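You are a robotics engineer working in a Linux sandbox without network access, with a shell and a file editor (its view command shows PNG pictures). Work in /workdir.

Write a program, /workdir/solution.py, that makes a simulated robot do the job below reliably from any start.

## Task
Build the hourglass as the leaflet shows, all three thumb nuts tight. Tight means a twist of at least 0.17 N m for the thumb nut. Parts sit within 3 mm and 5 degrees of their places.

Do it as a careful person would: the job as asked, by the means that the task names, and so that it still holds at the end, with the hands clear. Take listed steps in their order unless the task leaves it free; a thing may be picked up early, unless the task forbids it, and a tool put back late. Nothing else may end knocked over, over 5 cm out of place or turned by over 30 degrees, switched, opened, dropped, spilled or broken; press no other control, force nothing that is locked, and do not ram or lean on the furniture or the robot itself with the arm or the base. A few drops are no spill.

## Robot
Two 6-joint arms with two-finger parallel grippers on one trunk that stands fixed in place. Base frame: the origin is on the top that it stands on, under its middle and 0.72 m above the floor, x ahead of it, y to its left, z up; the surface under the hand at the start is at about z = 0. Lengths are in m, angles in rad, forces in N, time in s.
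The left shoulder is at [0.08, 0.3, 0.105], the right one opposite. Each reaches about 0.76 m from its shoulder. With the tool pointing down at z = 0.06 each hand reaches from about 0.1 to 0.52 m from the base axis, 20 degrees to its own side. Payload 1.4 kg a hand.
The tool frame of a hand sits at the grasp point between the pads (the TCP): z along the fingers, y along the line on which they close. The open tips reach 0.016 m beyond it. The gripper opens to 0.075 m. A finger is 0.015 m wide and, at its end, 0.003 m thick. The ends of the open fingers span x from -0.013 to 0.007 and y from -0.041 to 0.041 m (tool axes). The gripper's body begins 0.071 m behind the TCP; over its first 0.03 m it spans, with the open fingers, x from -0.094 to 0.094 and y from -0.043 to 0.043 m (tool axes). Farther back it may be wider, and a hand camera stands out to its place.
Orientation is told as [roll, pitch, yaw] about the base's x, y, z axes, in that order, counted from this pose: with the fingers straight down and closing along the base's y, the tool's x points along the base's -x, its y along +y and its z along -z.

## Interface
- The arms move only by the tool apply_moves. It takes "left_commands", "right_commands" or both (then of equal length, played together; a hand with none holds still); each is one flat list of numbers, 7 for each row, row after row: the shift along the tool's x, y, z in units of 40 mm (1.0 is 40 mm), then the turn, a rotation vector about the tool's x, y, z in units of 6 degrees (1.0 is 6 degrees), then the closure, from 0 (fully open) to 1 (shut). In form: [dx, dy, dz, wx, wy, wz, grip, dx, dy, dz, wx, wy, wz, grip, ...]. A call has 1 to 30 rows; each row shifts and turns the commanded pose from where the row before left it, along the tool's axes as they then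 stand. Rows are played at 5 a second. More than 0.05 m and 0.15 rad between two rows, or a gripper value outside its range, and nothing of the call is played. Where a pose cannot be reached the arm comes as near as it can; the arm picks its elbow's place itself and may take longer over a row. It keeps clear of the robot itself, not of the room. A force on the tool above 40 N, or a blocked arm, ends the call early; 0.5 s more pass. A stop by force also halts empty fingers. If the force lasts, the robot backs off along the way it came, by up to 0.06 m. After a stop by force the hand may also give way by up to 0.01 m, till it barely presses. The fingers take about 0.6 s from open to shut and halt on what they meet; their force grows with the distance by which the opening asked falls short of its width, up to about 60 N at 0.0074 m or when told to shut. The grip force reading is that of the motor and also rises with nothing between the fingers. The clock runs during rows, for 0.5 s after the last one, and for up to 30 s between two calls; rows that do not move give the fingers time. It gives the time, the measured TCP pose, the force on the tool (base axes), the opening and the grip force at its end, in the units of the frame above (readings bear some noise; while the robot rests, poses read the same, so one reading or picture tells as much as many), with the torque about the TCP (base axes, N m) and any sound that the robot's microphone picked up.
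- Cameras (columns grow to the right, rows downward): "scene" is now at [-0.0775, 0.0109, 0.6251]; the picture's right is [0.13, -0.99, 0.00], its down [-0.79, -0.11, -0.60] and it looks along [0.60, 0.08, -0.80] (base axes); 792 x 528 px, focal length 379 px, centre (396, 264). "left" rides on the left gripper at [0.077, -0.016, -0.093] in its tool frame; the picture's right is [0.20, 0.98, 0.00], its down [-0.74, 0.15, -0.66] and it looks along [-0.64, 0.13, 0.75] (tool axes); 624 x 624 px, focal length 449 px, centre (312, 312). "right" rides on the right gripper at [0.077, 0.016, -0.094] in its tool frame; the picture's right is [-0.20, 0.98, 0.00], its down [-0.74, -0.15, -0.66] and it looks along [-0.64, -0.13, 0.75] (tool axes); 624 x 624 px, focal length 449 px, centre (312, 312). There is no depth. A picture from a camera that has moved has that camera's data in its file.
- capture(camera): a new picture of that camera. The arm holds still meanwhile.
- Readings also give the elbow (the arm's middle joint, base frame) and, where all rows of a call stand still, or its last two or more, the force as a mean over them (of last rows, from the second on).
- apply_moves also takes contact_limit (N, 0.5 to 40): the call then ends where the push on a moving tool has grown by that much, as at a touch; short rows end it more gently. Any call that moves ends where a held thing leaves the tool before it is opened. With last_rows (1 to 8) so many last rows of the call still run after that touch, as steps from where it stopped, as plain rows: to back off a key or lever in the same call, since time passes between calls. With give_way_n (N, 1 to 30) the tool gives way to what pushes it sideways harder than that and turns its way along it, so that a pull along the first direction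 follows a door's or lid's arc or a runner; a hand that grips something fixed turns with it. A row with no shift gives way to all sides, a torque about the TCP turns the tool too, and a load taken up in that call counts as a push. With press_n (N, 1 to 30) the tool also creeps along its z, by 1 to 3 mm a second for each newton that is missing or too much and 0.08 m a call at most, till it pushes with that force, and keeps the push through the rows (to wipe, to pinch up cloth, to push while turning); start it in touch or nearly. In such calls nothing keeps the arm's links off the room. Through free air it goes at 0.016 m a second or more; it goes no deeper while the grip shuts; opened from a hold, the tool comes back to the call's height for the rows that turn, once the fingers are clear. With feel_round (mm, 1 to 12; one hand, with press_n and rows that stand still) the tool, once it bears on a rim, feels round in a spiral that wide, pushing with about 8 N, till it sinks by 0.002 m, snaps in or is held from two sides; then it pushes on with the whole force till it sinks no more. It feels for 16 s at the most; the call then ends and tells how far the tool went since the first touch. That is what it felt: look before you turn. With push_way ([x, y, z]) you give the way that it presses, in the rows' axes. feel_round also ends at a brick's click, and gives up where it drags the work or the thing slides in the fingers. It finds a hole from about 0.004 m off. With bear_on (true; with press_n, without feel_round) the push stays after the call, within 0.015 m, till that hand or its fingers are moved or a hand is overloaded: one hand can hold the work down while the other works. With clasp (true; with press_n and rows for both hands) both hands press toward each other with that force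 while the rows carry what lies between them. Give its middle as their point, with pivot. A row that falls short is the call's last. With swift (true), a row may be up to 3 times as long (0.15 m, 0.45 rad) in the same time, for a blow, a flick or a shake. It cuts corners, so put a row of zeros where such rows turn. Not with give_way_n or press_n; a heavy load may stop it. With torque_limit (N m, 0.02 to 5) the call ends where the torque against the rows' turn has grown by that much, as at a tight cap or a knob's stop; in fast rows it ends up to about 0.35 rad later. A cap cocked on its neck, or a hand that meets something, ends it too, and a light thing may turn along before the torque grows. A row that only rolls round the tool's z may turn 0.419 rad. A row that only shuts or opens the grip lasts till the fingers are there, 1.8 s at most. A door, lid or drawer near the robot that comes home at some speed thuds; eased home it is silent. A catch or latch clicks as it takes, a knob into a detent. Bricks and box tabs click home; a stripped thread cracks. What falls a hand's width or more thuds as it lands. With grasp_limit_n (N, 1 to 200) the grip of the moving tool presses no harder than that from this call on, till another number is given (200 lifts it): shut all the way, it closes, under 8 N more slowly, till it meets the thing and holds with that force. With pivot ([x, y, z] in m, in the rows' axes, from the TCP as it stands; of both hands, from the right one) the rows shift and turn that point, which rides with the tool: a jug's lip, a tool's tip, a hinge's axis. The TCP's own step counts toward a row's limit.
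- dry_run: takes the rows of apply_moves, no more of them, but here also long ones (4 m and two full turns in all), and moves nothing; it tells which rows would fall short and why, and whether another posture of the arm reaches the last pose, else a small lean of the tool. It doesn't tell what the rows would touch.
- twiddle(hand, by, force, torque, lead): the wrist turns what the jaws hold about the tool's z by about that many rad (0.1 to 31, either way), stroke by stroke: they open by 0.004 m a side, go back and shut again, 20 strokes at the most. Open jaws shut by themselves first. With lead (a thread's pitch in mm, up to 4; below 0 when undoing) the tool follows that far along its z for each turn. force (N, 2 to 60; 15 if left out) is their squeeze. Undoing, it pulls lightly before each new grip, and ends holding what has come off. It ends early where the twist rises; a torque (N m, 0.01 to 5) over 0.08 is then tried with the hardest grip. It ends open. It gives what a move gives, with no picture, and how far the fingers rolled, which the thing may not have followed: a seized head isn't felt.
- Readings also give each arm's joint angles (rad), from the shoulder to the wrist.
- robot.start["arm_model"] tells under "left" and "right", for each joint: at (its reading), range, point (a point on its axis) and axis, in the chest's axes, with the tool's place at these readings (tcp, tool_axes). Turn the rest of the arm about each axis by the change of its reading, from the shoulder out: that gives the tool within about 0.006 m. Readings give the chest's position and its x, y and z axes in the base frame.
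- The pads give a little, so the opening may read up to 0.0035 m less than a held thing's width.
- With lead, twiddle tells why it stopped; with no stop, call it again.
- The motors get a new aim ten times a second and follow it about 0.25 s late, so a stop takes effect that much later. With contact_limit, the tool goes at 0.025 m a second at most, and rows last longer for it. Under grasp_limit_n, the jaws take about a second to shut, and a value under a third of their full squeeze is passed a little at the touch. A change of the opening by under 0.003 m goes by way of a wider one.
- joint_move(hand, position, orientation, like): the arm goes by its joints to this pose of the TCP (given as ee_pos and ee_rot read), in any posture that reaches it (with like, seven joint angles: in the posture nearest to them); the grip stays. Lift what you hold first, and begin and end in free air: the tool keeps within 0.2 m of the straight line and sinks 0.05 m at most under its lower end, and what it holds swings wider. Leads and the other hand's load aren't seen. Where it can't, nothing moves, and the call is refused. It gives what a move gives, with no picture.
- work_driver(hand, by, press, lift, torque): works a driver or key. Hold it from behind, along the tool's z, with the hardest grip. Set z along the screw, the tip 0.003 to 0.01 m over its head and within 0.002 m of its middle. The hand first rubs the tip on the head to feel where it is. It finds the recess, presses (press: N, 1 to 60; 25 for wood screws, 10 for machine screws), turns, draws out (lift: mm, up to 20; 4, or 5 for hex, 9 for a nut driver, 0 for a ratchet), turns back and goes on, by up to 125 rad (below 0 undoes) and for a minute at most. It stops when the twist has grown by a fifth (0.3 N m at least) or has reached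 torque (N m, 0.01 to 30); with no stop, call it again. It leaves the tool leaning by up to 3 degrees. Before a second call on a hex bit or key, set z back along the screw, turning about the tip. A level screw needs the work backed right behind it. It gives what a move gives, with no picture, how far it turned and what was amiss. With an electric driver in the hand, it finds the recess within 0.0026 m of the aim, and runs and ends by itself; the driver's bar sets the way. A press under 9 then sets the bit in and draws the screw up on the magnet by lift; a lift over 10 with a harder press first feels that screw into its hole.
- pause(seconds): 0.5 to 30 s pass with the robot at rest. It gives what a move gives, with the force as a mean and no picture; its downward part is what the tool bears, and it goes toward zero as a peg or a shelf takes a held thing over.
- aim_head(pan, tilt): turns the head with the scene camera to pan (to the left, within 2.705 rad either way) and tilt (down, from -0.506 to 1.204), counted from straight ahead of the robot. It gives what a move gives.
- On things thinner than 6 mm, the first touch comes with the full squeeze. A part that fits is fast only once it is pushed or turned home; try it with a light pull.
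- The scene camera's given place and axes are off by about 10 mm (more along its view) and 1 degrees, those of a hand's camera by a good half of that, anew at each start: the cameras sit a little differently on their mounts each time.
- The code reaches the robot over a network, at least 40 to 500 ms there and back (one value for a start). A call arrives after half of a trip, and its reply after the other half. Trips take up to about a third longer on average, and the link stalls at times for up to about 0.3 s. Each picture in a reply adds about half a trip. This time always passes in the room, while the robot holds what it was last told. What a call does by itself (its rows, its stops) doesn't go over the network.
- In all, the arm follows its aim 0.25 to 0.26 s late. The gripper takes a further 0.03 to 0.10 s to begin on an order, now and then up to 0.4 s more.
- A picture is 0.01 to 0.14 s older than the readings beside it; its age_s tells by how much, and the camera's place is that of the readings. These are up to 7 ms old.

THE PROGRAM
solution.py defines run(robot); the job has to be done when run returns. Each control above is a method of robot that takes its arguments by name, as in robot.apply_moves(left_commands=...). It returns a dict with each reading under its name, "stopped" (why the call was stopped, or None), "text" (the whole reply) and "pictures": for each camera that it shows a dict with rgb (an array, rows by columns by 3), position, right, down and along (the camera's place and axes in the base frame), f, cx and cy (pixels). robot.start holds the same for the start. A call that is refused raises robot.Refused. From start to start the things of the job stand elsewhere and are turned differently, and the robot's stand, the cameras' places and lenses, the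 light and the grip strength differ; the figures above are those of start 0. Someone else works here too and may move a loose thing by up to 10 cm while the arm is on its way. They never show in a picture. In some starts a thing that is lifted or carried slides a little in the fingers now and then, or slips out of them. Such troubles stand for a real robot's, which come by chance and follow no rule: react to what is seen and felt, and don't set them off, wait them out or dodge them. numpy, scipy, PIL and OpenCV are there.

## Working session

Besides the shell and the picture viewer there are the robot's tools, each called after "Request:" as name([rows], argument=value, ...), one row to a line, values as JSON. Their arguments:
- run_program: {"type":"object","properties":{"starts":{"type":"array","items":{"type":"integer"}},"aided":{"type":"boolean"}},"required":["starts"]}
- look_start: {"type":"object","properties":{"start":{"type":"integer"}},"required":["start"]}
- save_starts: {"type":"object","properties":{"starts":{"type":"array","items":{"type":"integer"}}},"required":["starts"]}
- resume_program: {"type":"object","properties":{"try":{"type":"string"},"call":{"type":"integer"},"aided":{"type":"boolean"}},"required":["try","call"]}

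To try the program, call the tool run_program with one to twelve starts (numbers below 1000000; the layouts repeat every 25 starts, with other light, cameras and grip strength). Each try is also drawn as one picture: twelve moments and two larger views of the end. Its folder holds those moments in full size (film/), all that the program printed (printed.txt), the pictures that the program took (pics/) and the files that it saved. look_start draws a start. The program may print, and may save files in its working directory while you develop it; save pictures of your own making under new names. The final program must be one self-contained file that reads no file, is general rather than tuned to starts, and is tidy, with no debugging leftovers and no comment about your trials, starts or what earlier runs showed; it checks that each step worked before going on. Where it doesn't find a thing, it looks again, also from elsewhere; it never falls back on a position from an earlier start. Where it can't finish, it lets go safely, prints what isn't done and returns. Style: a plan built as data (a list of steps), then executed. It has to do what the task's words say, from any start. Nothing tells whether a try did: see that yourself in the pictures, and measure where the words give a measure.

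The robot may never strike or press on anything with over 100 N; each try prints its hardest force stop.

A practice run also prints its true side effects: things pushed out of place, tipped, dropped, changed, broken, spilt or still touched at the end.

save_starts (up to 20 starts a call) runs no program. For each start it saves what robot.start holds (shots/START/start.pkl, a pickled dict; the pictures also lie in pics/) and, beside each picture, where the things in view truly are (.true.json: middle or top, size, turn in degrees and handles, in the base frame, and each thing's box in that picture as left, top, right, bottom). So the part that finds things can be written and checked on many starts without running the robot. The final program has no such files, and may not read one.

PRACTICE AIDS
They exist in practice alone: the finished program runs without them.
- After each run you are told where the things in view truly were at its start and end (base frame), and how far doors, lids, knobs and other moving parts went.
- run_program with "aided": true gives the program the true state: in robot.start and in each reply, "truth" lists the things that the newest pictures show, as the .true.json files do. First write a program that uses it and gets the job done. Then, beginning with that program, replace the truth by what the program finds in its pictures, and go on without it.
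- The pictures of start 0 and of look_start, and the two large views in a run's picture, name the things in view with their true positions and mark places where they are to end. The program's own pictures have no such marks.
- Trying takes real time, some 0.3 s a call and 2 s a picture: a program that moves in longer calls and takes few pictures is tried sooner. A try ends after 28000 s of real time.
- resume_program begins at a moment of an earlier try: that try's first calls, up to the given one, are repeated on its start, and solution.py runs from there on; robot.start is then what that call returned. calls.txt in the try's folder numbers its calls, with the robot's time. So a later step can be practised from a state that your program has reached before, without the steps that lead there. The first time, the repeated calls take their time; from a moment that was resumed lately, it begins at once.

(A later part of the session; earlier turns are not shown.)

```bash
cd /workdir; cat src/82_motion.py src/85_grasp.py
```

```text
# ------------------------------------------------------------------ motion

FRICTION = np.array([0.006, 0.013, 0.014, 0.017, 0.013, 0.012])   # as a lag, rad
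STIFFNESS = np.array([80, 80, 80, 10, 10, 10])
LEAST_STEP = 0.0015
ROW_UNITS = np.repeat([40 * MM, 6 * DEG], 3)
JOINT_SETS = np.array(list(itertools.product((False, True), repeat=6))[1:])
FAST, GENTLE, SLOW = 42 * MM, 22 * MM, 7 * MM   # for each row


class Mover:
    """Drives one arm. Its joints are soft and stick, so each is aimed beyond its goal."""

    def __init__(self, world, arm):
        self.world, self.robot, self.arm = world, world.robot, arm
        self.aims = arm.motors.copy()
        self.ways = np.zeros(6, int)                            # how each joint last moved
        self.lags = np.array([0 * FRICTION, FRICTION, -FRICTION])   # indexed by way
        self.closure = 1 - min(arm.gap / FULL_GAP, 1)
        self.reading = None

    def room(self, gap=None, straddling=False):
        held = self.arm.held
        return Room(self.world, self.arm, gap or self.arm.gap, held and (held, held.local),
                    straddling=straddling)

    def play(self, aims, **options):
        """Sends the motors' aims, one for each row."""
        arm, steps = self.arm, [self.aims]
        for aim in aims:
            whole = twist_to(arm.tool_at(aim), arm.tool_at(steps[-1]))
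            count = int(max(norm(whole[:3]) / 0.045, norm(whole[3:]) / 0.135)) + 1
            steps += list(np.linspace(steps[-1], aim, count + 1)[1:])
        for chunk in np.array_split(steps[1:], (len(steps) + 28) // 30):
            tools = arm.tool_at(np.vstack([self.aims, chunk]))
            rows = [[*twist_to(step, np.eye(4)) / ROW_UNITS, self.closure]
                    for step in inverse(tools[:-1]) @ tools[1:]]
            commands = {arm.side + "_commands": np.ravel(rows).tolist()}
            if sweep(self.aims, chunk).max() > 30 * MM or arm.guard_gaps(chunk).min() < 10 * MM:
                self.rehearse(commands, chunk)
            self.reading, self.aims = self.robot.apply_moves(**commands, **options), chunk[-1]
            arm.read(self.reading)
            if self.reading["stopped"] or "out of reach" in self.reading["text"]:
                why = self.reading["stopped"] or "out of reach"
                self.restart()
                raise Stopped(f"the {arm.side} arm was stopped: {why}")

    def rehearse(self, commands, aims):
        """Asks the robot whether it can play these rows."""
        answer = self.robot.dry_run(**commands).get(self.arm.side + " hand would fall short")
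        first = re.search(r"row (\d+)", str(answer))
        if first:
            arm = self.arm
            arm.barred.append(aims[int(first[1]) - 1] + arm.joints - arm.motors)
            raise Barred(f"the {arm.side} arm can't go the way that was planned")

    def restart(self):
        """After a stop, makes the place where the hand is its aim."""
        side = self.arm.side
        self.aims, self.ways = self.arm.motors.copy(), np.zeros(6, int)
        try:
            self.arm.read(self.robot.joint_move(
                hand=side, position=list(self.reading[side + "_ee_pos"]),
                orientation=list(self.reading[side + "_ee_rot"]),
                like=list(self.reading[side + "_joint angles"])))
        except self.robot.Refused:
            pass

    def sag(self, joints):
        return self.arm.load_torques(joints) / STIFFNESS

    def lag(self):
        """How far each joint is aimed beyond where it is, apart from the load's weight."""
        return self.aims + self.sag(self.arm.joints) - self.arm.motors

    def follow(self, postures, pace=GENTLE, free=True, **options):
        """Moves through true postures at a pace, or a pace for each posture."""
        postures = np.vstack([self.arm.joints, postures])
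        lengths = np.r_[0, np.cumsum(norm(np.diff(postures, axis=0) * LEVERS) + 1e-9)]
        paces = np.broadcast_to(pace, len(postures) - 1)
        aims, reached, moved, mark = [], postures[0], np.zeros(6, bool), 0.0
        before = self.arm.motors
        while mark < lengths[-1]:
            ahead = (lengths[1:] >= mark) & (lengths[:-1] <= mark + 50 * MM)
            mark += min(paces[ahead].min(), 10 * MM + mark, 3 * MM + 0.55 * (lengths[-1] - mark))
            joints = np.array([np.interp(mark, lengths, column) for column in postures.T])
            change = joints - reached
            going = (abs(change) > LEAST_STEP) | (moved & (change * self.ways > 0))
            self.ways = np.where(going, np.sign(change).astype(int), self.ways)
            reached, moved = np.where(going, joints, reached), moved | going
            aim = self.arm.motors_for(reached) + self.lags[self.ways, range(6)] - self.sag(reached)
            aims.append(np.clip(np.where(moved, aim, self.aims), LOWEST, HIGHEST))
        self.play(aims + aims[-1:], **options)
        if free:
            self.learn_lags(before)

    def learn_lags(self, before):
        for joint, lag in enumerate(self.lag()):
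            way = self.ways[joint]
            if (self.arm.motors[joint] - before[joint]) * way > LEAST_STEP:
                usual = way * FRICTION[joint]
                lag = np.clip(lag, usual - 1.2 * FRICTION[joint], usual + 1.2 * FRICTION[joint])
                self.lags[way, joint] += 0.6 * (lag - self.lags[way, joint])

    def travel(self, goal, gap=None):
        """Goes to a posture by a way that keeps clear of everything, with the jaws set so."""
        arm = self.arm
        gap = arm.gap if gap is None else gap
        widest = max(gap, arm.gap)
        if not arm.held and self.room(widest).clearance(arm.joints) < 6 * MM:
            self.withdraw(widest)
        if abs(gap - arm.gap) > 2 * MM:
            if self.room(widest).clearance(arm.joints) < 0:
                raise Trouble("there is no room to move the fingers")
            self.open_to(gap)
        fastest = FAST if arm.held is None or arm.held.shape.mass < 0.1 else GENTLE
        for last in (False, False, False, True):
            room = self.room()
            postures = room.route(arm.joints, goal)
            paces = np.clip(SLOW + 0.8 * room.clearance(postures), SLOW, fastest)
            try:
                return self.follow(postures, paces)
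            except Barred:
                if last or self.room().clearance(goal) < 0:
                    raise

    def glide(self, tools, pace=GENTLE, free=True, **options):
        """Moves the tool along straight lines through these poses."""
        poses = [self.arm.pose]
        for tool in np.reshape(tools, (-1, 4, 4)):
            whole = twist_to(tool, poses[-1])
            count = int(norm(whole[:3]) / (15 * MM) + norm(whole[3:]) / 0.1) + 1
            poses += list(nudge(poses[-1], np.linspace(0, 1, count + 1)[1:, None] * whole))
        postures, spare = self.arm.solve(np.array(poses[1:]))
        if spare.min() < -0.01:
            raise Trouble("the hand can't go straight on from here")
        self.follow(postures, pace, free, **options)

    def withdraw(self, gap=None):
        """Draws the hand straight out of a tight spot, to where it has room for this gap."""
        back = -self.arm.pose[:3, 2]
        level = unit(back * [1, 1, 0])
        ways = unit(np.array([UP, back, UP + back, level + 0.2 * UP, level + UP]))
        lengths = np.arange(5, 200, 10) * MM
        tools = shift(*(ways[:, None] * lengths[:, None]).T).swapaxes(0, 1) @ self.arm.pose
        postures, spare = self.arm.solve(tools)
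        clear = self.room(straddling=True).clearance(postures)
        costs = np.cumsum(np.where(spare > 0.02, np.exp(-clear / (4 * MM)) + 0.1, np.inf), 1)
        costs += 30 * np.exp(-self.room(gap).clearance(postures) / (10 * MM))
        way, end = np.unravel_index(costs.argmin(), costs.shape)
        if np.isfinite(costs[way, end]):
            self.follow(postures[way, :end + 1], GENTLE * 0.7)

    def rise(self, height=0.29):
        """Lifts the hand straight up; it must lean outward to get so high."""
        start, postures = self.arm.pose, []
        outward = turn(Z, self.arm.joints[0])
        leans = outward @ turn(Y, -np.arange(0, 1.2, 0.01)) @ inverse(outward)
        for z in np.linspace(start[2, 3], height, 12)[1:]:
            tools = leans @ start
            tools[:, :3, 3] = *start[:2, 3], z
            joints, spare = self.arm.solve(tools)
            postures.append(joints[(spare > 0.04).argmax()])
        self.follow(np.array(postures))

    def settle(self, goal, point, scale):
        """Brings the tool to the goal by small steps of as few joints as will do.

        The scale maps an error, as a twist about the point, to one that is small
        enough below 1. Gives whether it became so.
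        """
        scale = scale @ twist_about(point)
        stuck = np.zeros(6)
        for _ in range(7):
            error = scale @ twist_about(-self.arm.pose[:3, 3]) @ twist_to(goal, self.arm.pose)
            if norm(error) < 1:
                return True
            steps = self.best_steps(scale @ self.arm.twists, error)
            ways = np.sign(steps).astype(int)
            onward = ways == self.ways
            lags = np.where(onward, ways * np.maximum(ways * self.lag(), 0.6 * FRICTION),
                            0.8 * self.lags[ways, range(6)])
            aim = self.arm.motors + steps + lags + stuck * ways - self.sag(self.arm.joints)
            aim = np.clip(np.where(ways != 0, aim, self.aims), LOWEST, HIGHEST)
            before, self.ways = self.arm.motors, np.where(ways != 0, ways, self.ways)
            self.play([aim, aim])
            self.learn_lags(before)
            stuck = 0.001 * ((ways != 0) & (abs(self.arm.motors - before) < 0.0002))
        return False

    def best_steps(self, effects, error):
        """Steps that undo the error, counting what each joint adds by stopping inexactly."""
        columns = effects * JOINT_SETS[:, None]
        rows = np.swapaxes(columns, 1, 2)
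        steps = np.linalg.solve(rows @ columns + np.eye(6) / 0.05 ** 2, rows @ error[:, None])
        left = error - (columns @ steps)[..., 0]
        scatter = np.where(steps[..., 0] * self.ways > 0, 0.0008, 0.0016) * norm(rows)
        return steps[(dot(left, left) + dot(scatter, scatter)).argmin(), :, 0]

    def shut(self, force):
        self.closure = 1.0
        self.play([self.aims] * 2, grasp_limit_n=force)

    def open_to(self, gap):
        self.closure = 1 - min(gap / FULL_GAP, 1)
        self.play([self.aims])


def tolerance(across, up, tilt, spin):
    """A scale for Mover.settle, from mm and degrees."""
    return np.diag(1 / doubt(across, up, tilt, spin))
# ------------------------------------------------------------------ grasps

SPINS = np.arange(0, 360, 10) * DEG
HOVER = 60 * MM
REGRASP = 6.0   # the cost of setting a part down and taking it again
HAND_AXES = np.array([hand_axes(azimuth * DEG, tilt * DEG) @ turn(Z, roll * DEG)
                      for azimuth in range(0, 360, 15) for tilt in (12, 22, 32, 45, 60)
                      for roll in range(0, 360, 20)])
SHUT_FINGERS = np.array([[x, y * thickness, z] for y in (-1, 1) for back in (0, 1)
                         for z, least, thickness in np.linspace((16, -7, 3), (-12, -28, 7), 12)
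                         for x in [least if back else 7]]) * MM


@dataclass
class Grip:
    """A way to hold a part: the tool's pose in the part's frame, and the jaws' settings."""
    tool: np.ndarray
    width: float
    opening: float
    force: float
    penalty: float
    fits: bool = True   # whether it may serve to fit the part, not just to move it about


def pinches(width, opening, force, tilts, tip_heights, asides=(0,)):
    """Grips across an upright part, with the fingertips down to some heights (mm, degrees)."""
    grips = []
    for tilt, (rank, height), aside in itertools.product(tilts, enumerate(tip_heights), asides):
        tool = hand_axes(0, tilt * DEG)
        tool[:3, 3] = -tool[:3, :3] @ PAD + [0, aside * MM, 0]
        tool[2, 3] += height * MM - carry(tool, FINGERTIPS[1].corners)[:, 2].min()
        grips.append(Grip(tool, width * MM, opening * MM, force,
                          0.3 * rank + abs(tilt - 27) / 60))
    return grips


def clasps(width, opening, force, tilts, height, short, fits=True, skews=(0,)):
    """Grips for a lying part, at a height on its axis, with the pads so far short of the axis."""
    return [Grip(shift(z=height * MM) @ hand_axes(0, tilt * DEG) @ turn(Z, askew * DEG)
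                 @ shift(*-PAD - short * MM * UP),
                 width * MM, opening * MM, force, 1.5 + abs(askew) / 12, fits)
            for tilt, askew in itertools.product(tilts, skews)]


GRIPS = {
    CORK: pinches(40, 58, 10, (-30, -22, -15, 0, 12, 20, 27, 34, 40, 45), (2.5,)),
    BULB: (pinches(24, 46, 18, (20, 27, 35, 45, 60, 75), (142,))
           + clasps(56, 70, 25, (30, 45, 60, 75, 90, 105, 120, -45, -60, -75, -90), 123, -3, False)
           + clasps(56, 70, 25, (75, 90, 105, 120, 135, -60, -75, -90), 29, -3, False)
           + [grip for height in (123, 29) for grip in clasps(
               56, 70, 25, (60, 75, 90, 105, 120, -60, -75, -90, -105), height, -3, False, (-22, 22))]),
    COLLAR: (pinches(19.6, 40, 20, (-15, 0, 12, 20, 27, 34, 42, 55, 65), (13,))
             + clasps(19.6, 40, 20, (40, 60, 75, 90, 105, 125), 15, 3)),
    COLUMN: (pinches(16, 38, 15, (20, 27, 35, 45, 60, 75), (55, 75, 95))
             + clasps(16, 38, 15, (45, 60, 75, 90, 105, 125), 70, 4)),
    TOP: pinches(53, 72, 45, (12, 17, 22, 27, 33), (3,), (41.5, -41.5)),
    NUT: (pinches(24, 44, 15, (-15, 0, 12, 17, 22, 27, 33, 45, 55), (2,))
          + clasps(24, 44, 15, (40, 60, 75, 90, 110, -135), 9, 1)),
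}
STROKE_GRIPS = pinches(24, 40, 20, (12, 17, 22, 27, 33, 45), (3,))


@dataclass
class Seat:
    """Where a part belongs on the foot, and the ways by which it can be brought there."""
    shape: Shape
    pose: np.ndarray
    ways: list              # each a list of shifts from the seat, ending with none
    entry: float            # the height above the seat at which it must be in line
    slides: bool = False    # whether it may slide down the last stretch by itself
    mate: Shape = None      # the loose part, fitted before, that it must be in line with


@dataclass
class Approach:
    """Postures that lead the hand to a part or a seat."""
    cost: float
    postures: np.ndarray = None
    spin: float = 0.0
    way: np.ndarray = None


@dataclass
class Pick:
    """Which arm takes which part, and how."""
    cost: float
    arm: Arm = None
    part: Thing = None
    grip: Grip = None
    approach: Approach = None


def cheapest(options):
    return min(options, key=lambda option: option.cost)


def stations(corners, step=20 * MM):
    """Points along a broken line."""
    corners = np.array(corners, float)
    return np.vstack([corners[0]] + [np.linspace(a, b, int(norm(b - a) / step) + 2)[1:]
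                                     for a, b in zip(corners, corners[1:])])


def posture_costs(room, tools, reserve=0.0):
    """Postures for tool poses, and a cost that is infinite where they can't be taken.

    The reserve is an angle to keep from the joints' limits for what is not known yet.
    """
    joints, spare = room.arm.solve(tools)
    spare = spare - reserve
    usable = spare > 0.03
    clear = np.zeros(spare.shape)
    if usable.any():
        clear[usable] = room.clearance(joints[usable])
    costs = 8 * np.exp(-np.maximum(clear, 0) / (5 * MM)) + 3 * np.exp(-abs(spare) / 0.1)
    return joints, np.where(usable & (clear > 0.5 * MM), costs, np.inf)


def pick_approaches(world, arm, part, grip):
    """For each spin about the part's axis, the way down to this grip."""
    spins = SPINS
    if abs(part.pose[2, 2]) < 0.9:
        spins = heading(part.pose[2]) + np.r_[-30:31:10, 150:211:10] * DEG
    grasps = part.pose @ turn(Z, spins) @ grip.tool
    summit = max(carry(part.pose, solid.corners)[:, 2].max() for solid in part.shape.solids)
    hover = max(HOVER, summit - grasps[0, 2, 3] + 35 * MM)
    room = Room(world, arm, grip.opening, touched=[part])
    joints, costs = posture_costs(room, shift(z=np.linspace(hover, 0, 5)) @ grasps[:, None])
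    costs = costs.max(1) + 6 * abs(grasps[:, 2, 1]) + grip.penalty
    return [Approach(*entry) for entry in zip(costs, joints, spins)]


def seat_approaches(world, arm, part, in_hand, gap, seat, spins, reserve):
    """For each spin about the seat's axis, the best way to bring a held part there."""
    room = Room(world, arm, gap, (part, in_hand), grazed=world.assembly())
    best = [Approach(np.inf)] * len(spins)
    for rank, way in enumerate(seat.ways):
        way = stations(way, 12 * MM if seat.slides else 20 * MM)
        poses = shift(*way.T) @ (seat.pose @ turn(Z, spins))[:, None]
        joints, costs = posture_costs(room, world.foot.pose @ poses @ inverse(in_hand), reserve)
        costs = np.maximum.accumulate(costs, 1) + 0.2 * (rank > 0)
        may_stop = way[:, 2] < seat.entry - 15 * MM if seat.slides else norm(way) < 1e-9
        costs = np.where(may_stop, costs + way[:, 2] / (25 * MM), np.inf)
        for i, end in enumerate(costs.argmin(1)):
            if costs[i, end] < best[i].cost:
                best[i] = Approach(costs[i, end], joints[i, :end + 1], spins[i], way[:end + 1])
    return best


def seat_spins(shape):
    return np.arange(3) * 120 * DEG if shape is TOP else SPINS


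def fitting_costs(world, arm, part, grip, seat):
    """For each spin about the seat's axis, how hard it is to fit a part held by this grip."""
    if not grip.fits:
        return np.full(len(SPINS), np.inf)
    landings = seat_approaches(world, arm, part, inverse(grip.tool), grip.width + 8 * MM, seat,
                               SPINS, 0.03)
    return np.array([landing.cost for landing in landings])


class Places:
    """Free places on the table, where a part can be set down to be taken in another way."""

    def __init__(self, world, part):
        self.world, self.part, shape = world, part, part.shape
        bench = Solid([[x + aside, y - aside, z] for x, y, _ in world.bench + [world.foot.middle]
                       for z in (-1, 1) for aside in (-0.02, 0.02)])
        spots = np.array(list(itertools.product(np.arange(0, 0.6, 0.02),
                                                np.arange(-0.7, 0.7, 0.02), [0])))
        reach = np.min([norm(spots - arm.base) for arm in world.arms.values()], 0)
        spots = spots[(bench.distance(spots) < 0.02) & (reach > 0.2) & (reach < 0.5)]
        balls = np.vstack([HEAD_POLE] + [balls_of(thing.shape, thing.pose)
                                         for thing in world.found() if thing is not part])
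        room = (norm(spots[:, None, :2] - balls[:, :2]) - balls[:, 3]).min(1) - shape.radius
        chosen = []
        for i in np.argsort(-room):
            if room[i] > 25 * MM and (norm(spots[chosen] - spots[i]) > 0.07).all():
                chosen.append(i)
        rests = [np.eye(4)]
        if shape not in (CORK, TOP):
            rests += [shift(z=shape.radius) @ turn(Z, yaw) @ turn(Y, np.pi / 2)
                      @ shift(z=-shape.height / 2) for yaw in np.arange(0, 360, 30) * DEG]
        places = list(itertools.product(chosen[:16], rests))
        self.poses = np.reshape([shift(*spots[i]) @ rest @ turn(Z, SPINS[::2])
                                 for i, rest in places], (-1, len(SPINS) // 2, 4, 4))
        self.penalties = np.array([3 * np.exp(-room[i] / 0.05) + lean(rest) for i, rest in places])

    def reaching(self, arm, in_hand, gap):
        """For each place and spin, the cost of holding the part there."""
        room = Room(self.world, arm, gap, (self.part, in_hand), touched=[self.part])
        tools = self.poses @ inverse(in_hand)
        level = abs(tools[..., 2, 1]) < 0.25
        costs = np.full(level.shape, np.inf)
        costs[level] = posture_costs(room, shift(z=[0, HOVER]) @ tools[level][:, None])[1].max(1)
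        return costs + self.penalties[:, None]

    def onward(self, seat):
        """What it costs to get the part to the seat from each (arm, grip), and from each place."""
        holds = list(itertools.product(self.world.arms.values(), GRIPS[seat.shape]))
        table = np.array([self.reaching(arm, inverse(grip.tool), grip.opening).min(1) + grip.penalty
                          for arm, grip in holds])
        from_holds = direct = np.array([fitting_costs(self.world, arm, self.part, grip, seat).min()
                                        for arm, grip in holds])
        for _ in range(3):
            from_places = (table + from_holds[:, None]).min(0) + REGRASP
            from_holds = np.minimum(direct, (table + from_places).min(1, initial=np.inf))
        return from_holds, from_places


def choose_pick(world, parts, seat, by_table=False):
    """The pick that serves best for both taking and fitting, maybe by way of the table."""
    best = Pick(np.inf)
    onward = Places(world, parts[0]).onward(seat)[0] if by_table else None
    for i, (arm, grip) in enumerate(itertools.product(world.arms.values(), GRIPS[seat.shape])):
        picks = [(part, pick) for part in parts if norm(part.middle - arm.base) < 0.8
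                 and (grip.fits or by_table)
                 for pick in pick_approaches(world, arm, part, grip) if pick.cost < best.cost]
        if not picks:
            continue
        costs = onward[[i]] if by_table else fitting_costs(world, arm, picks[0][0], grip, seat)
        for part, pick in picks:
            fitting = costs
            if seat.shape is TOP and not by_table:
                fitting = costs[abs(wrap(SPINS - pick.spin, 120 * DEG)) < 5 * DEG]
            best = cheapest([best, Pick(pick.cost + fitting.min(), arm, part, grip, pick)])
    return best


def pushes(world, arm, ring, start, goal):
    """The best way for the shut fingertips to push a ring over the foot.

    Gives the cost, and the tool's pose when it touches the ring at the start.
    """
    way = unit((goal - start) * [1, 1, 0])
    tips = carry(HAND_AXES, SHUT_FINGERS)
    heights = tips[..., 2] - tips[..., 2].min(1, keepdims=True)
    ahead = tips @ way
    low = np.where(heights < 7.5 * MM, ahead, -1)
    weights = np.exp((low - low.max(1, keepdims=True)) / (0.7 * MM))[..., None]
    front = (weights * tips).sum(1) / weights.sum(1)
    tools = HAND_AXES.copy()
    tools[:, :3, 3] = start - CORK.radius * way - front
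    tools[:, 2, 3] = FOOT_HEIGHT + 2 * MM - tips[..., 2].min(1)
    tools = tools[np.where(heights < 14 * MM, ahead, -1).max(1) < low.max(1) + MM]
    steps = np.outer([-8 * MM, norm((goal - start)[:2])], way)
    joints, costs = posture_costs(Room(world, arm, 0.0, touched=[ring], grazed=[world.foot]),
                                  shift(*steps.T) @ tools[:, None])
    costs = costs.max(1) - 2 * np.exp(-norm((joints[:, 0] - arm.joints) * LEVERS) / 0.05)
    return costs.min(), tools[costs.argmin()]


def choose_stroke(world, nut):
    """The arm, the grip and the spins, from first to last, that turn a nut farthest clockwise."""
    best, most = None, 15 * DEG
    for arm, grip in itertools.product(world.arms.values(), STROKE_GRIPS):
        room = Room(world, arm, grip.opening, touched=[nut], grazed=[world.top])
        spins = heading(nut.middle - arm.base) + np.arange(90, -91, -5) * DEG
        tools = shift(*nut.pose[:3, 3]) @ turn(Z, spins) @ grip.tool
        costs = posture_costs(room, shift(z=np.array([0, 12 * MM])) @ tools[:, None])[1]
        free = costs.max(1) < 4.5
        for fits, run in itertools.groupby(range(len(spins)), free.item):
            run = spins[list(run)]
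            if fits and run[0] - run[-1] - 4 * grip.penalty ** 2 > most:
                best, most = (arm, grip, run), run[0] - run[-1] - 4 * grip.penalty ** 2
    if best is None:
        raise Trouble("the hand has no room to turn the thumb nut")
    return best


def from_above(shape, x, y, z, entry, slides=False, mate=None):
    """A seat that is reached straight down from over the rods."""
    way = [(0, 0, ROD_TOP + 14 * MM - z), (0, 0, 0)]
    return Seat(shape, shift(x, y, z), [way], entry, slides, mate)


def between_rods(shape, z, entry, mate=None):
    """A seat in the foot's recess, reached from above or through a gap between the rods."""
    seat = from_above(shape, 0, 0, z, entry, mate=mate)
    low = entry + 14 * MM
    seat.ways += [[(*-2 * rod, low), (0, 0, low), (0, 0, 0)] for rod in RODS]
    return seat


def in_gap(rod):
    """A place for a cork ring on the foot, in the gap opposite a rod."""
    ways = [[(*-out * rod, up * MM), (0, 0, 12 * MM), (0, 0, 0)]
            for out, up in ((0.6, 30), (0.8, 14), (0, 55))]
    return Seat(CORK, shift(*-1.08 * rod, FOOT_HEIGHT), ways, 0.0)


def on_rod(shape, rod, z):
    return from_above(shape, *RODS[rod], z, ROD_TOP - z, shape is not NUT)
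```

```bash
cd /workdir; cat src/30_kinematics.py src/60_arm.py src/80_room.py
```

```text
# -------------------------------------------------------------- kinematics
# Joints: base turn, shoulder, elbow, wrist pitch, wrist yaw, roll.

SHOULDER, UPPER_ARM, FOREARM, BEND = (0.02, 0.0, 0.105), 0.264, 0.2522, 0.2402
WRIST, HAND, CRANK = 0.074, 0.166, 0.044
CHAIN = [(shift(), Z), (shift(*SHOULDER), Y), (shift(z=UPPER_ARM) @ turn(Y, -BEND), Y),
         (shift(z=FOREARM) @ turn(Y, BEND), Y), (shift(z=WRIST), X), (shift(), Z)]
TOOL = len(CHAIN)
LOWEST = np.array([-2.55, -1.536, 0.035, -1.536, -1.536, -2.059])
HIGHEST = np.array([2.55, 2.059, 3.054, 1.536, 1.536, 2.059])
POINT_DOWN = turn(Y, np.pi)
FULL_GAP = 75 * MM
PAD = np.array([0.5 * MM, 0, 9 * MM])   # the spot of the fingertips that bears on a part


def link_frames(base, joints):
    """The frames of the six links and of the tool."""
    frame, frames = shift(*base), []
    for i, (offset, axis) in enumerate(CHAIN):
        frame = frame @ offset @ turn(axis, joints[..., i])
        frames.append(frame)
    return np.stack(frames + [frame @ shift(CRANK, 0, HAND)], -3)


def joint_twists(base, joints):
    """One column for each joint: its motion as a twist about the base's origin."""
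    frames = link_frames(base, joints)
    axes = np.array([frames[i, :3, axis] for i, (_, axis) in enumerate(CHAIN)])
    return np.vstack([cross(frames[:TOOL, :3, 3], axes).T, axes.T])


def solve_joints(base, tools):
    """The joints for tool poses, and how far the arm is from its full stretch."""
    wrist = (tools @ shift(-CRANK, 0, -HAND))[..., :3, 3] - base
    azimuth = heading(wrist)
    along = (turn(Z, -azimuth) @ tools)[..., :3, 2]
    pitch = np.arctan2(along[..., 0], along[..., 2]) % (2 * np.pi)
    yaw = -np.arcsin(np.clip(along[..., 1], -1, 1))
    out = norm(wrist[..., :2]) - SHOULDER[0] - WRIST * np.sin(pitch)
    up = wrist[..., 2] - SHOULDER[2] - WRIST * np.cos(pitch)
    cosine = (out ** 2 + up ** 2 - UPPER_ARM ** 2 - FOREARM ** 2) / (2 * UPPER_ARM * FOREARM)
    fold = np.arccos(np.clip(cosine, -1, 1))
    shoulder = np.arctan2(out, up) - np.arctan2(FOREARM * np.sin(fold),
                                                UPPER_ARM + FOREARM * np.cos(fold))
    rest = turn(X, -yaw) @ turn(Y, -pitch) @ turn(Z, -azimuth) @ tools
    joints = np.stack([azimuth, shoulder, fold + BEND, pitch - shoulder - fold - BEND, yaw,
                       heading(rest[..., :3, 0])], -1)
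    return joints, 5 * (0.995 - cosine)


def hand_axes(azimuth, tilt):
    """Fingers leaning toward the azimuth; the camera is below for a positive tilt."""
    return turn(Z, azimuth) @ turn(Y, -np.asarray(tilt)) @ POINT_DOWN


def finger(sections, side):
    """A stretch of a finger from (z, least x, thickness) sections in mm."""
    return Solid([[x * MM, side * y * MM, z * MM] for z, least, thickness in sections
                  for x in (least, 7) for y in (0, thickness)])


FINGERTIPS = {side: finger([(16, -7, 3), (-12, -28, 7)], side) for side in (1, -1)}
FINGER_ROOTS = {side: finger([(-12, -28, 7), (-56, -90, 25), (-70, -94, 25)], side)
                for side in (1, -1)}
PALM = Solid.box((-0.094, 0.008), (-0.043, 0.043), (-0.1, -0.07))
MOTOR = Solid.prism([(0.03, -0.2), (0.03, -0.1)], (-CRANK, 0))
LINKS = [(1, Solid.box((-0.035, 0.035), (-0.045, 0.045), (-0.03, UPPER_ARM + 0.03))),
         (2, Solid.box((-0.075, 0.03), (-0.035, 0.035), (-0.02, FOREARM + 0.02))),
         (3, Solid.box((-0.095, 0.03), (-0.033, 0.033), (-0.03, WRIST + 0.033)))]
CAMERA_STALK = Solid([[x + dx, y, z + dz] for x, z in ((-0.015, -0.125), (0.085, -0.112))
                      for y in (-0.014, 0.014) for dx, dz in ((0, -0.007), (0, 0.007))])
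# -------------------------------------------------------------------- arms

CAMERA_AXES = np.array([[0.203, 0.9792, 0], [-0.7384, 0.1531, -0.6567], [-0.6431, 0.1332, 0.7541]])
CAMERA_PLACES = {"left": (0.0773, -0.0161, -0.094), "right": (0.0775, 0.016, -0.0925)}
CAMERA_BODY = Solid.box((-0.016, 0.016), (-0.016, 0.016), (-0.026, 0.002))
BASES = {"left": np.array([0.06, 0.3, 0.0]), "right": np.array([0.06, -0.3, 0.0])}
# The robot keeps its hand, as if open, out of boxes about its base and links: centre, half sizes.
GUARD_BOXES = np.array([[(0, 0, 0), (36, 103, 53)], [(8, 0, 91), (44, 33, 29)],
                        [(2, 0, 136), (37, 18, 161)]]) * MM
HAND_SECTIONS = np.array([(15, -9, 6, 43), (-14, -29, 7, 44), (-59, -96, 5, 63), (-91, -92, -3, 58)])
GUARDED_HAND = np.array([(x, side * y, z) for ends in zip(HAND_SECTIONS, HAND_SECTIONS[1:])
                         for z, least, most, y in np.linspace(*ends, 3)
                         for x in np.linspace(least, most, 3) for side in (-1, 0, 1)]) * MM
LINK_MASSES = [(1, 1.3, (0, 0, UPPER_ARM / 2)), (2, 1.0, (0, 0, FOREARM / 2)),
               (3, 0.45, (0, 0, WRIST / 2)), (5, 0.9, (0.008, 0, 0.06))]
OFFSET_DOUBT = np.array([1.5, 1.8, 2.0, 2.2, 2.0, 2.5]) * DEG
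SLACK_DOUBT = np.array([0.1, 0.12, 0.15, 0.2, 0.15, 0.2]) * DEG
FLEX = np.array([0, 0.05, 0.2, 0.3, 0.2, 0]) * DEG    # per N m
FLEX_DOUBT = np.array([0, 0.08, 0.25, 0.5, 0.4, 0.4]) * DEG


def orthonormal(matrix):
    left, _, right = np.linalg.svd(matrix)
    return left @ right


def camera_pose(position, axes):
    pose = shift(*position)
    pose[:3, :3] = orthonormal(np.array(axes, float).T)
    return pose


class Arm(Posed):
    """An arm: what its motors read, where it truly is, and what it was last told.

    A true joint angle is the motor's plus a fixed offset, a slack that changes
    with the posture, and a flex that grows with the weight on the joint.
    """

    def __init__(self, estimate, side, reading):
        self.estimate, self.side = estimate, side
        self.sign = 1 if side == "left" else -1
        self.base = BASES[side]
        self.errors = np.array([np.zeros(6), np.zeros(6), FLEX])
        self.slot = estimate.enrol(self, np.r_[OFFSET_DOUBT, SLACK_DOUBT, FLEX_DOUBT])
        mirror = np.array([[1, self.sign, 1]])
        self.mount = camera_pose(CAMERA_PLACES[side], CAMERA_AXES * mirror * [[self.sign], [1], [1]])
        self.camera = Frame(self, self.mount, doubt(5.5, 5.5, 0.45, 0.45))
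        self.tips = Frame(self, np.eye(4), np.zeros(6))
        self.knows_tips = False
        self.held = self.motors = None
        self.barred = []    # postures that the robot has declined
        self.read(reading)

    def tool_at(self, joints):
        return link_frames(self.base, joints)[..., TOOL, :, :]

    def solve(self, tools):
        """The joints for tool poses, and their room to the nearest limit (below 0: no way)."""
        joints, stretch = solve_joints(self.base, tools)
        motors = joints - self.errors[0]
        return joints, np.minimum(np.minimum(motors - LOWEST, HIGHEST - motors).min(-1), stretch)

    def read(self, reading):
        roll, pitch, yaw = reading[self.side + "_ee_rot"]
        self.gap = reading[self.side + "_finger_gap"]
        self.note(shift(*reading[self.side + "_ee_pos"])
                  @ turn(Z, yaw) @ turn(Y, pitch) @ turn(X, roll) @ POINT_DOWN)

    def note(self, tool):
        """Takes in the tool's pose as the motors tell it."""
        motors = self.solve(tool)[0]
        if self.motors is not None:
            keep = np.exp(-norm(motors - self.motors) / 0.8 - 0.002)
            self.estimate.loosen(slice(self.slot.start + 6, self.slot.start + 12),
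                                 SLACK_DOUBT * np.sqrt(1 - keep ** 2), keep)
            self.errors[1] *= keep
        self.motors = motors
        self.torques = self.weight_torques(motors) + self.load_torques(motors)
        self.correct(np.zeros(18))

    def torques_of(self, joints, masses):
        frames, twists = link_frames(self.base, joints), joint_twists(self.base, joints)
        torques = np.zeros(6)
        for link, mass, centre in masses:
            point = (frames[link] @ shift(*centre))[:3, 3]
            torques[:link + 1] -= 9.81 * mass * (twist_about(point) @ twists)[2, :link + 1]
        return torques

    def weight_torques(self, joints):
        return self.torques_of(joints, LINK_MASSES)

    def load_torques(self, joints):
        if self.held is None:
            return np.zeros(6)
        centre = (self.held.local @ shift(z=min(self.held.shape.height / 2, 0.05)))[:3, 3]
        return self.torques_of(joints, [(TOOL, self.held.shape.mass, centre)])

    def motors_for(self, joints):
        """The motor angles that give these true joint angles."""
        offset, slack, flex = self.errors
        return joints - offset - slack - flex * (self.weight_torques(joints)
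                                                 + self.load_torques(joints))

    def correct(self, step):
        self.errors += step.reshape(3, 6)
        offset, slack, flex = self.errors
        self.joints = self.motors + offset + slack + flex * self.torques
        self.frames = link_frames(self.base, self.joints)
        self.pose = self.frames[TOOL]
        self.twists = joint_twists(self.base, self.joints)

    def jacobian(self):
        rows = np.zeros((6, len(self.estimate.covariance)))
        rows[:, self.slot] = np.c_[self.twists, self.twists, self.twists * self.torques]
        return rows

    def body(self, gap):
        """Its solids as (name, link, pose on the link, solid)."""
        parts = [("link", link, np.eye(4), solid) for link, solid in LINKS]
        parts += [("palm", TOOL, np.eye(4), solid) for solid in (PALM, MOTOR)]
        parts.append(("camera", TOOL, self.camera.local, CAMERA_BODY))
        parts.append(("camera", TOOL, shift(0, self.mount[1, 3] / 2, 0), CAMERA_STALK))
        for side in (1, -1):
            aside = shift(y=side * gap / 2)
            parts += [("tip", TOOL, aside, FINGERTIPS[side]),
                      ("finger", TOOL, aside, FINGER_ROOTS[side])]
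        return parts

    def guard_gaps(self, motors):
        """For each posture, how far the hand is from where the robot doesn't let it go."""
        frames = link_frames(self.base, motors)
        points = np.vstack([GUARDED_HAND, carry(self.mount, CAMERA_BODY.corners)])
        zones = [(shift(*base), GUARD_BOXES[0]) for base in BASES.values()]
        zones += [(frames[:, link], GUARD_BOXES[link + 1]) for link in (0, 1)]
        gaps = np.ones(len(motors))
        for frame, (centre, halves) in zones:
            tools = shift(*-centre) @ inverse(frame) @ frames[:, TOOL]
            near = norm(np.maximum(abs(tools[:, :3, 3]) - halves, 0)) < 0.2
            beyond = abs(carry(tools[near], points)) - halves
            distances = norm(np.maximum(beyond, 0)) + np.minimum(beyond.max(-1), 0)
            gaps[near] = np.minimum(gaps[near], distances.min(1))
        return gaps - 5 * MM

    def balls(self):
        """Roughly the room that it takes, for the other arm."""
        knots = np.vstack([self.base, self.frames[[1, 2, 3, 5], :3, 3],
                           carry(self.pose, np.array([[-CRANK, 0, -0.07], [0, 0, -0.03]]))])
        centres = np.vstack([np.linspace(a, b, 6) for a, b in zip(knots, knots[1:])]
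                            + [self.camera.pose[:3, 3]])
        return np.c_[centres, np.full(len(centres), 0.07)]
# -------------------------------------------------------------------- room

AMPLE = 50 * MM
PADDING = {"link": 6 * MM, "palm": 0.0, "camera": 5 * MM, "finger": 0.0, "tip": 0.0}
HEAD_POLE = np.array([[0, 0, 0.02, 0.055], [-0.04, 0, 0.62, 0.08]]
                     + [[-0.03, 0, z, 0.045] for z in np.arange(0.08, 0.58, 0.04)])


def balls_of(shape, pose, padding=0.0):
    return np.c_[carry(pose, shape.balls[:, :3]), shape.balls[:, 3] + padding]


def gap_to_balls(body, poses, balls):
    """For each pose of a solid or a load, how far it is from the nearest ball."""
    gaps = np.full(len(poses), AMPLE)
    centres = carry(poses, body.centre[None])[:, 0]
    reach = body.radius + AMPLE + balls[:, 3]
    near = ((balls[:, :3] + reach[:, None] > centres.min(0))
            & (balls[:, :3] - reach[:, None] < centres.max(0))).all(1)
    balls, reach = balls[near], reach[near]
    squares = (dot(centres, centres)[:, None] - 2 * centres @ balls[:, :3].T
               + dot(balls[:, :3], balls[:, :3]))
    i, j = np.nonzero(squares < reach ** 2)
    local = np.einsum("ki,kij->kj", balls[j, :3] - poses[i, :3, 3], poses[i, :3, :3])
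    np.minimum.at(gaps, i, body.distance(local) - balls[j, 3])
    return gaps


class Room:
    """The room about one arm.

    The load is a (thing, pose in the tool) that the hand carries. The fingers may
    come up to the touched things; the fingertips and the load to the grazed ones.
    Only such a hand, or a straddling one, may have things between its open fingers.
    """

    def __init__(self, world, arm, gap, load=None, touched=(), grazed=(), straddling=False):
        self.arm, self.wall = arm, world.wall()
        self.landing = bool(touched or grazed)
        self.parts = arm.body(gap)
        if load is not None:
            self.parts += [("load", TOOL, load[1], solid) for solid in load[0].shape.solids]
        elif not (straddling or self.landing) and gap > MM:
            between_fingers = Solid.box((-0.02, 0.007), (-gap / 2, gap / 2), (-0.07, 0.012))
            self.parts.append(("tip", TOOL, np.eye(4), between_fingers))
        fixed = [HEAD_POLE] + [other.balls() for other in world.arms.values() if other is not arm]
        fixed += [balls_of(thing.shape, thing.missed_at) for thing in world.things
                  if not thing.found and thing.missed_at is not None]
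        things = {thing: balls_of(thing.shape, thing.pose, world.padding(thing))
                  for thing in world.found() if load is None or thing is not load[0]}
        spared = {"finger": touched, "tip": [*touched, *grazed], "load": grazed}
        self.balls = {name: np.vstack(fixed + [balls for thing, balls in things.items()
                                               if thing not in spared.get(name, ())])
                      for name in [*PADDING, "load"]}

    def clearance(self, joints):
        """For each posture, the least distance to anything; below 0 where it collides."""
        frames = link_frames(self.arm.base, joints.reshape(-1, 6))
        wrist_out = dot(frames[:, 4, :3, 3] - self.arm.base, frames[:, 0, :3, 0])
        least = np.minimum(self.arm.guard_gaps(joints.reshape(-1, 6) - self.arm.errors[0]),
                           np.minimum(AMPLE, wrist_out - 40 * MM))
        for posture in self.arm.barred:
            least = np.minimum(least, sweep(posture, joints.reshape(-1, 6)) - 25 * MM)
        for name, link, local, solid in self.parts:
            poses = frames[:, link] @ local
            corners = carry(poses, solid.corners)
            gaps = [gap_to_balls(solid, poses, self.balls[name]),
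                    (corners @ self.wall[:3] + self.wall[3]).min(1)]
            if link > 1:
                grazing = self.landing and name in ("tip", "load")
                gaps.append(corners[..., 2].min(1) + 12 * MM * grazing)
            least = np.minimum(least, np.min(gaps, 0) - PADDING.get(name, 0.0))
        return least.reshape(joints.shape[:-1])

    def route(self, start, goal):
        """Postures from the start to the goal, by way of raised postures where that is safer."""
        ends = np.array([start, goal])
        floors = self.clearance(ends) - 1.5 * MM
        costs = {}

        def cost(corners):
            total = 0.0
            for a, b in zip(corners, corners[1:]):
                key = (a.tobytes(), b.tobytes())
                if key not in costs:
                    postures = between(a, b, 12 * MM)
                    clear = self.clearance(postures)
                    risk = 1 + 40 * np.exp(-np.maximum(clear, 0) / (10 * MM))
                    floor = (floors + 0.07 * sweep(ends, postures[:, None])).min(1)
                    passable = (clear > np.minimum(floor, 5 * MM)).all()
                    costs[key] = risk.mean() * sweep(a, b) if passable else np.inf
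                total += costs[key]
                if total >= best_cost:
                    break
            return total

        def raised(joints, angle):
            return np.clip(joints - [0, angle, 0, 0, 0, 0], LOWEST + 0.05, HIGHEST - 0.05)

        lifts = sorted(itertools.product((0, 0.2, 0.45, 0.8), repeat=2), key=sum)
        best, best_cost = None, np.inf
        dice = np.random.default_rng(0)
        for i, lift in zip(range(200), itertools.cycle(lifts)):
            vias = [raised(start, lift[0]), raised(goal, lift[1])]
            if i >= len(lifts):
                if best is not None and (i > 60 or best_cost < 0.3 + 4 * sweep(start, goal)):
                    break
                vias.insert(1, raised(sum(vias) / 2 + 0.35 * dice.standard_normal(6), 0.2))
            corners = [start, *vias, goal]
            total = cost(corners)
            if total < best_cost:
                best, best_cost = corners, total
        if best is None:
            raise Trouble("there is no free way for the arm")
        return np.vstack([between(a, b, 12 * MM) for a, b in zip(best, best[1:]) if (a != b).any()]
                         or [goal])


LEVERS = np.array([0.42, 0.42, 0.4, 0.25, 0.2, 0.13])


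def sweep(start, goal):
    """About how far the hand moves between two postures."""
    return norm((goal - start) * LEVERS)


def between(start, goal, step):
    count = int(sweep(start, goal) / step) + 1
    return np.linspace(start, goal, count + 1)[1:]
```

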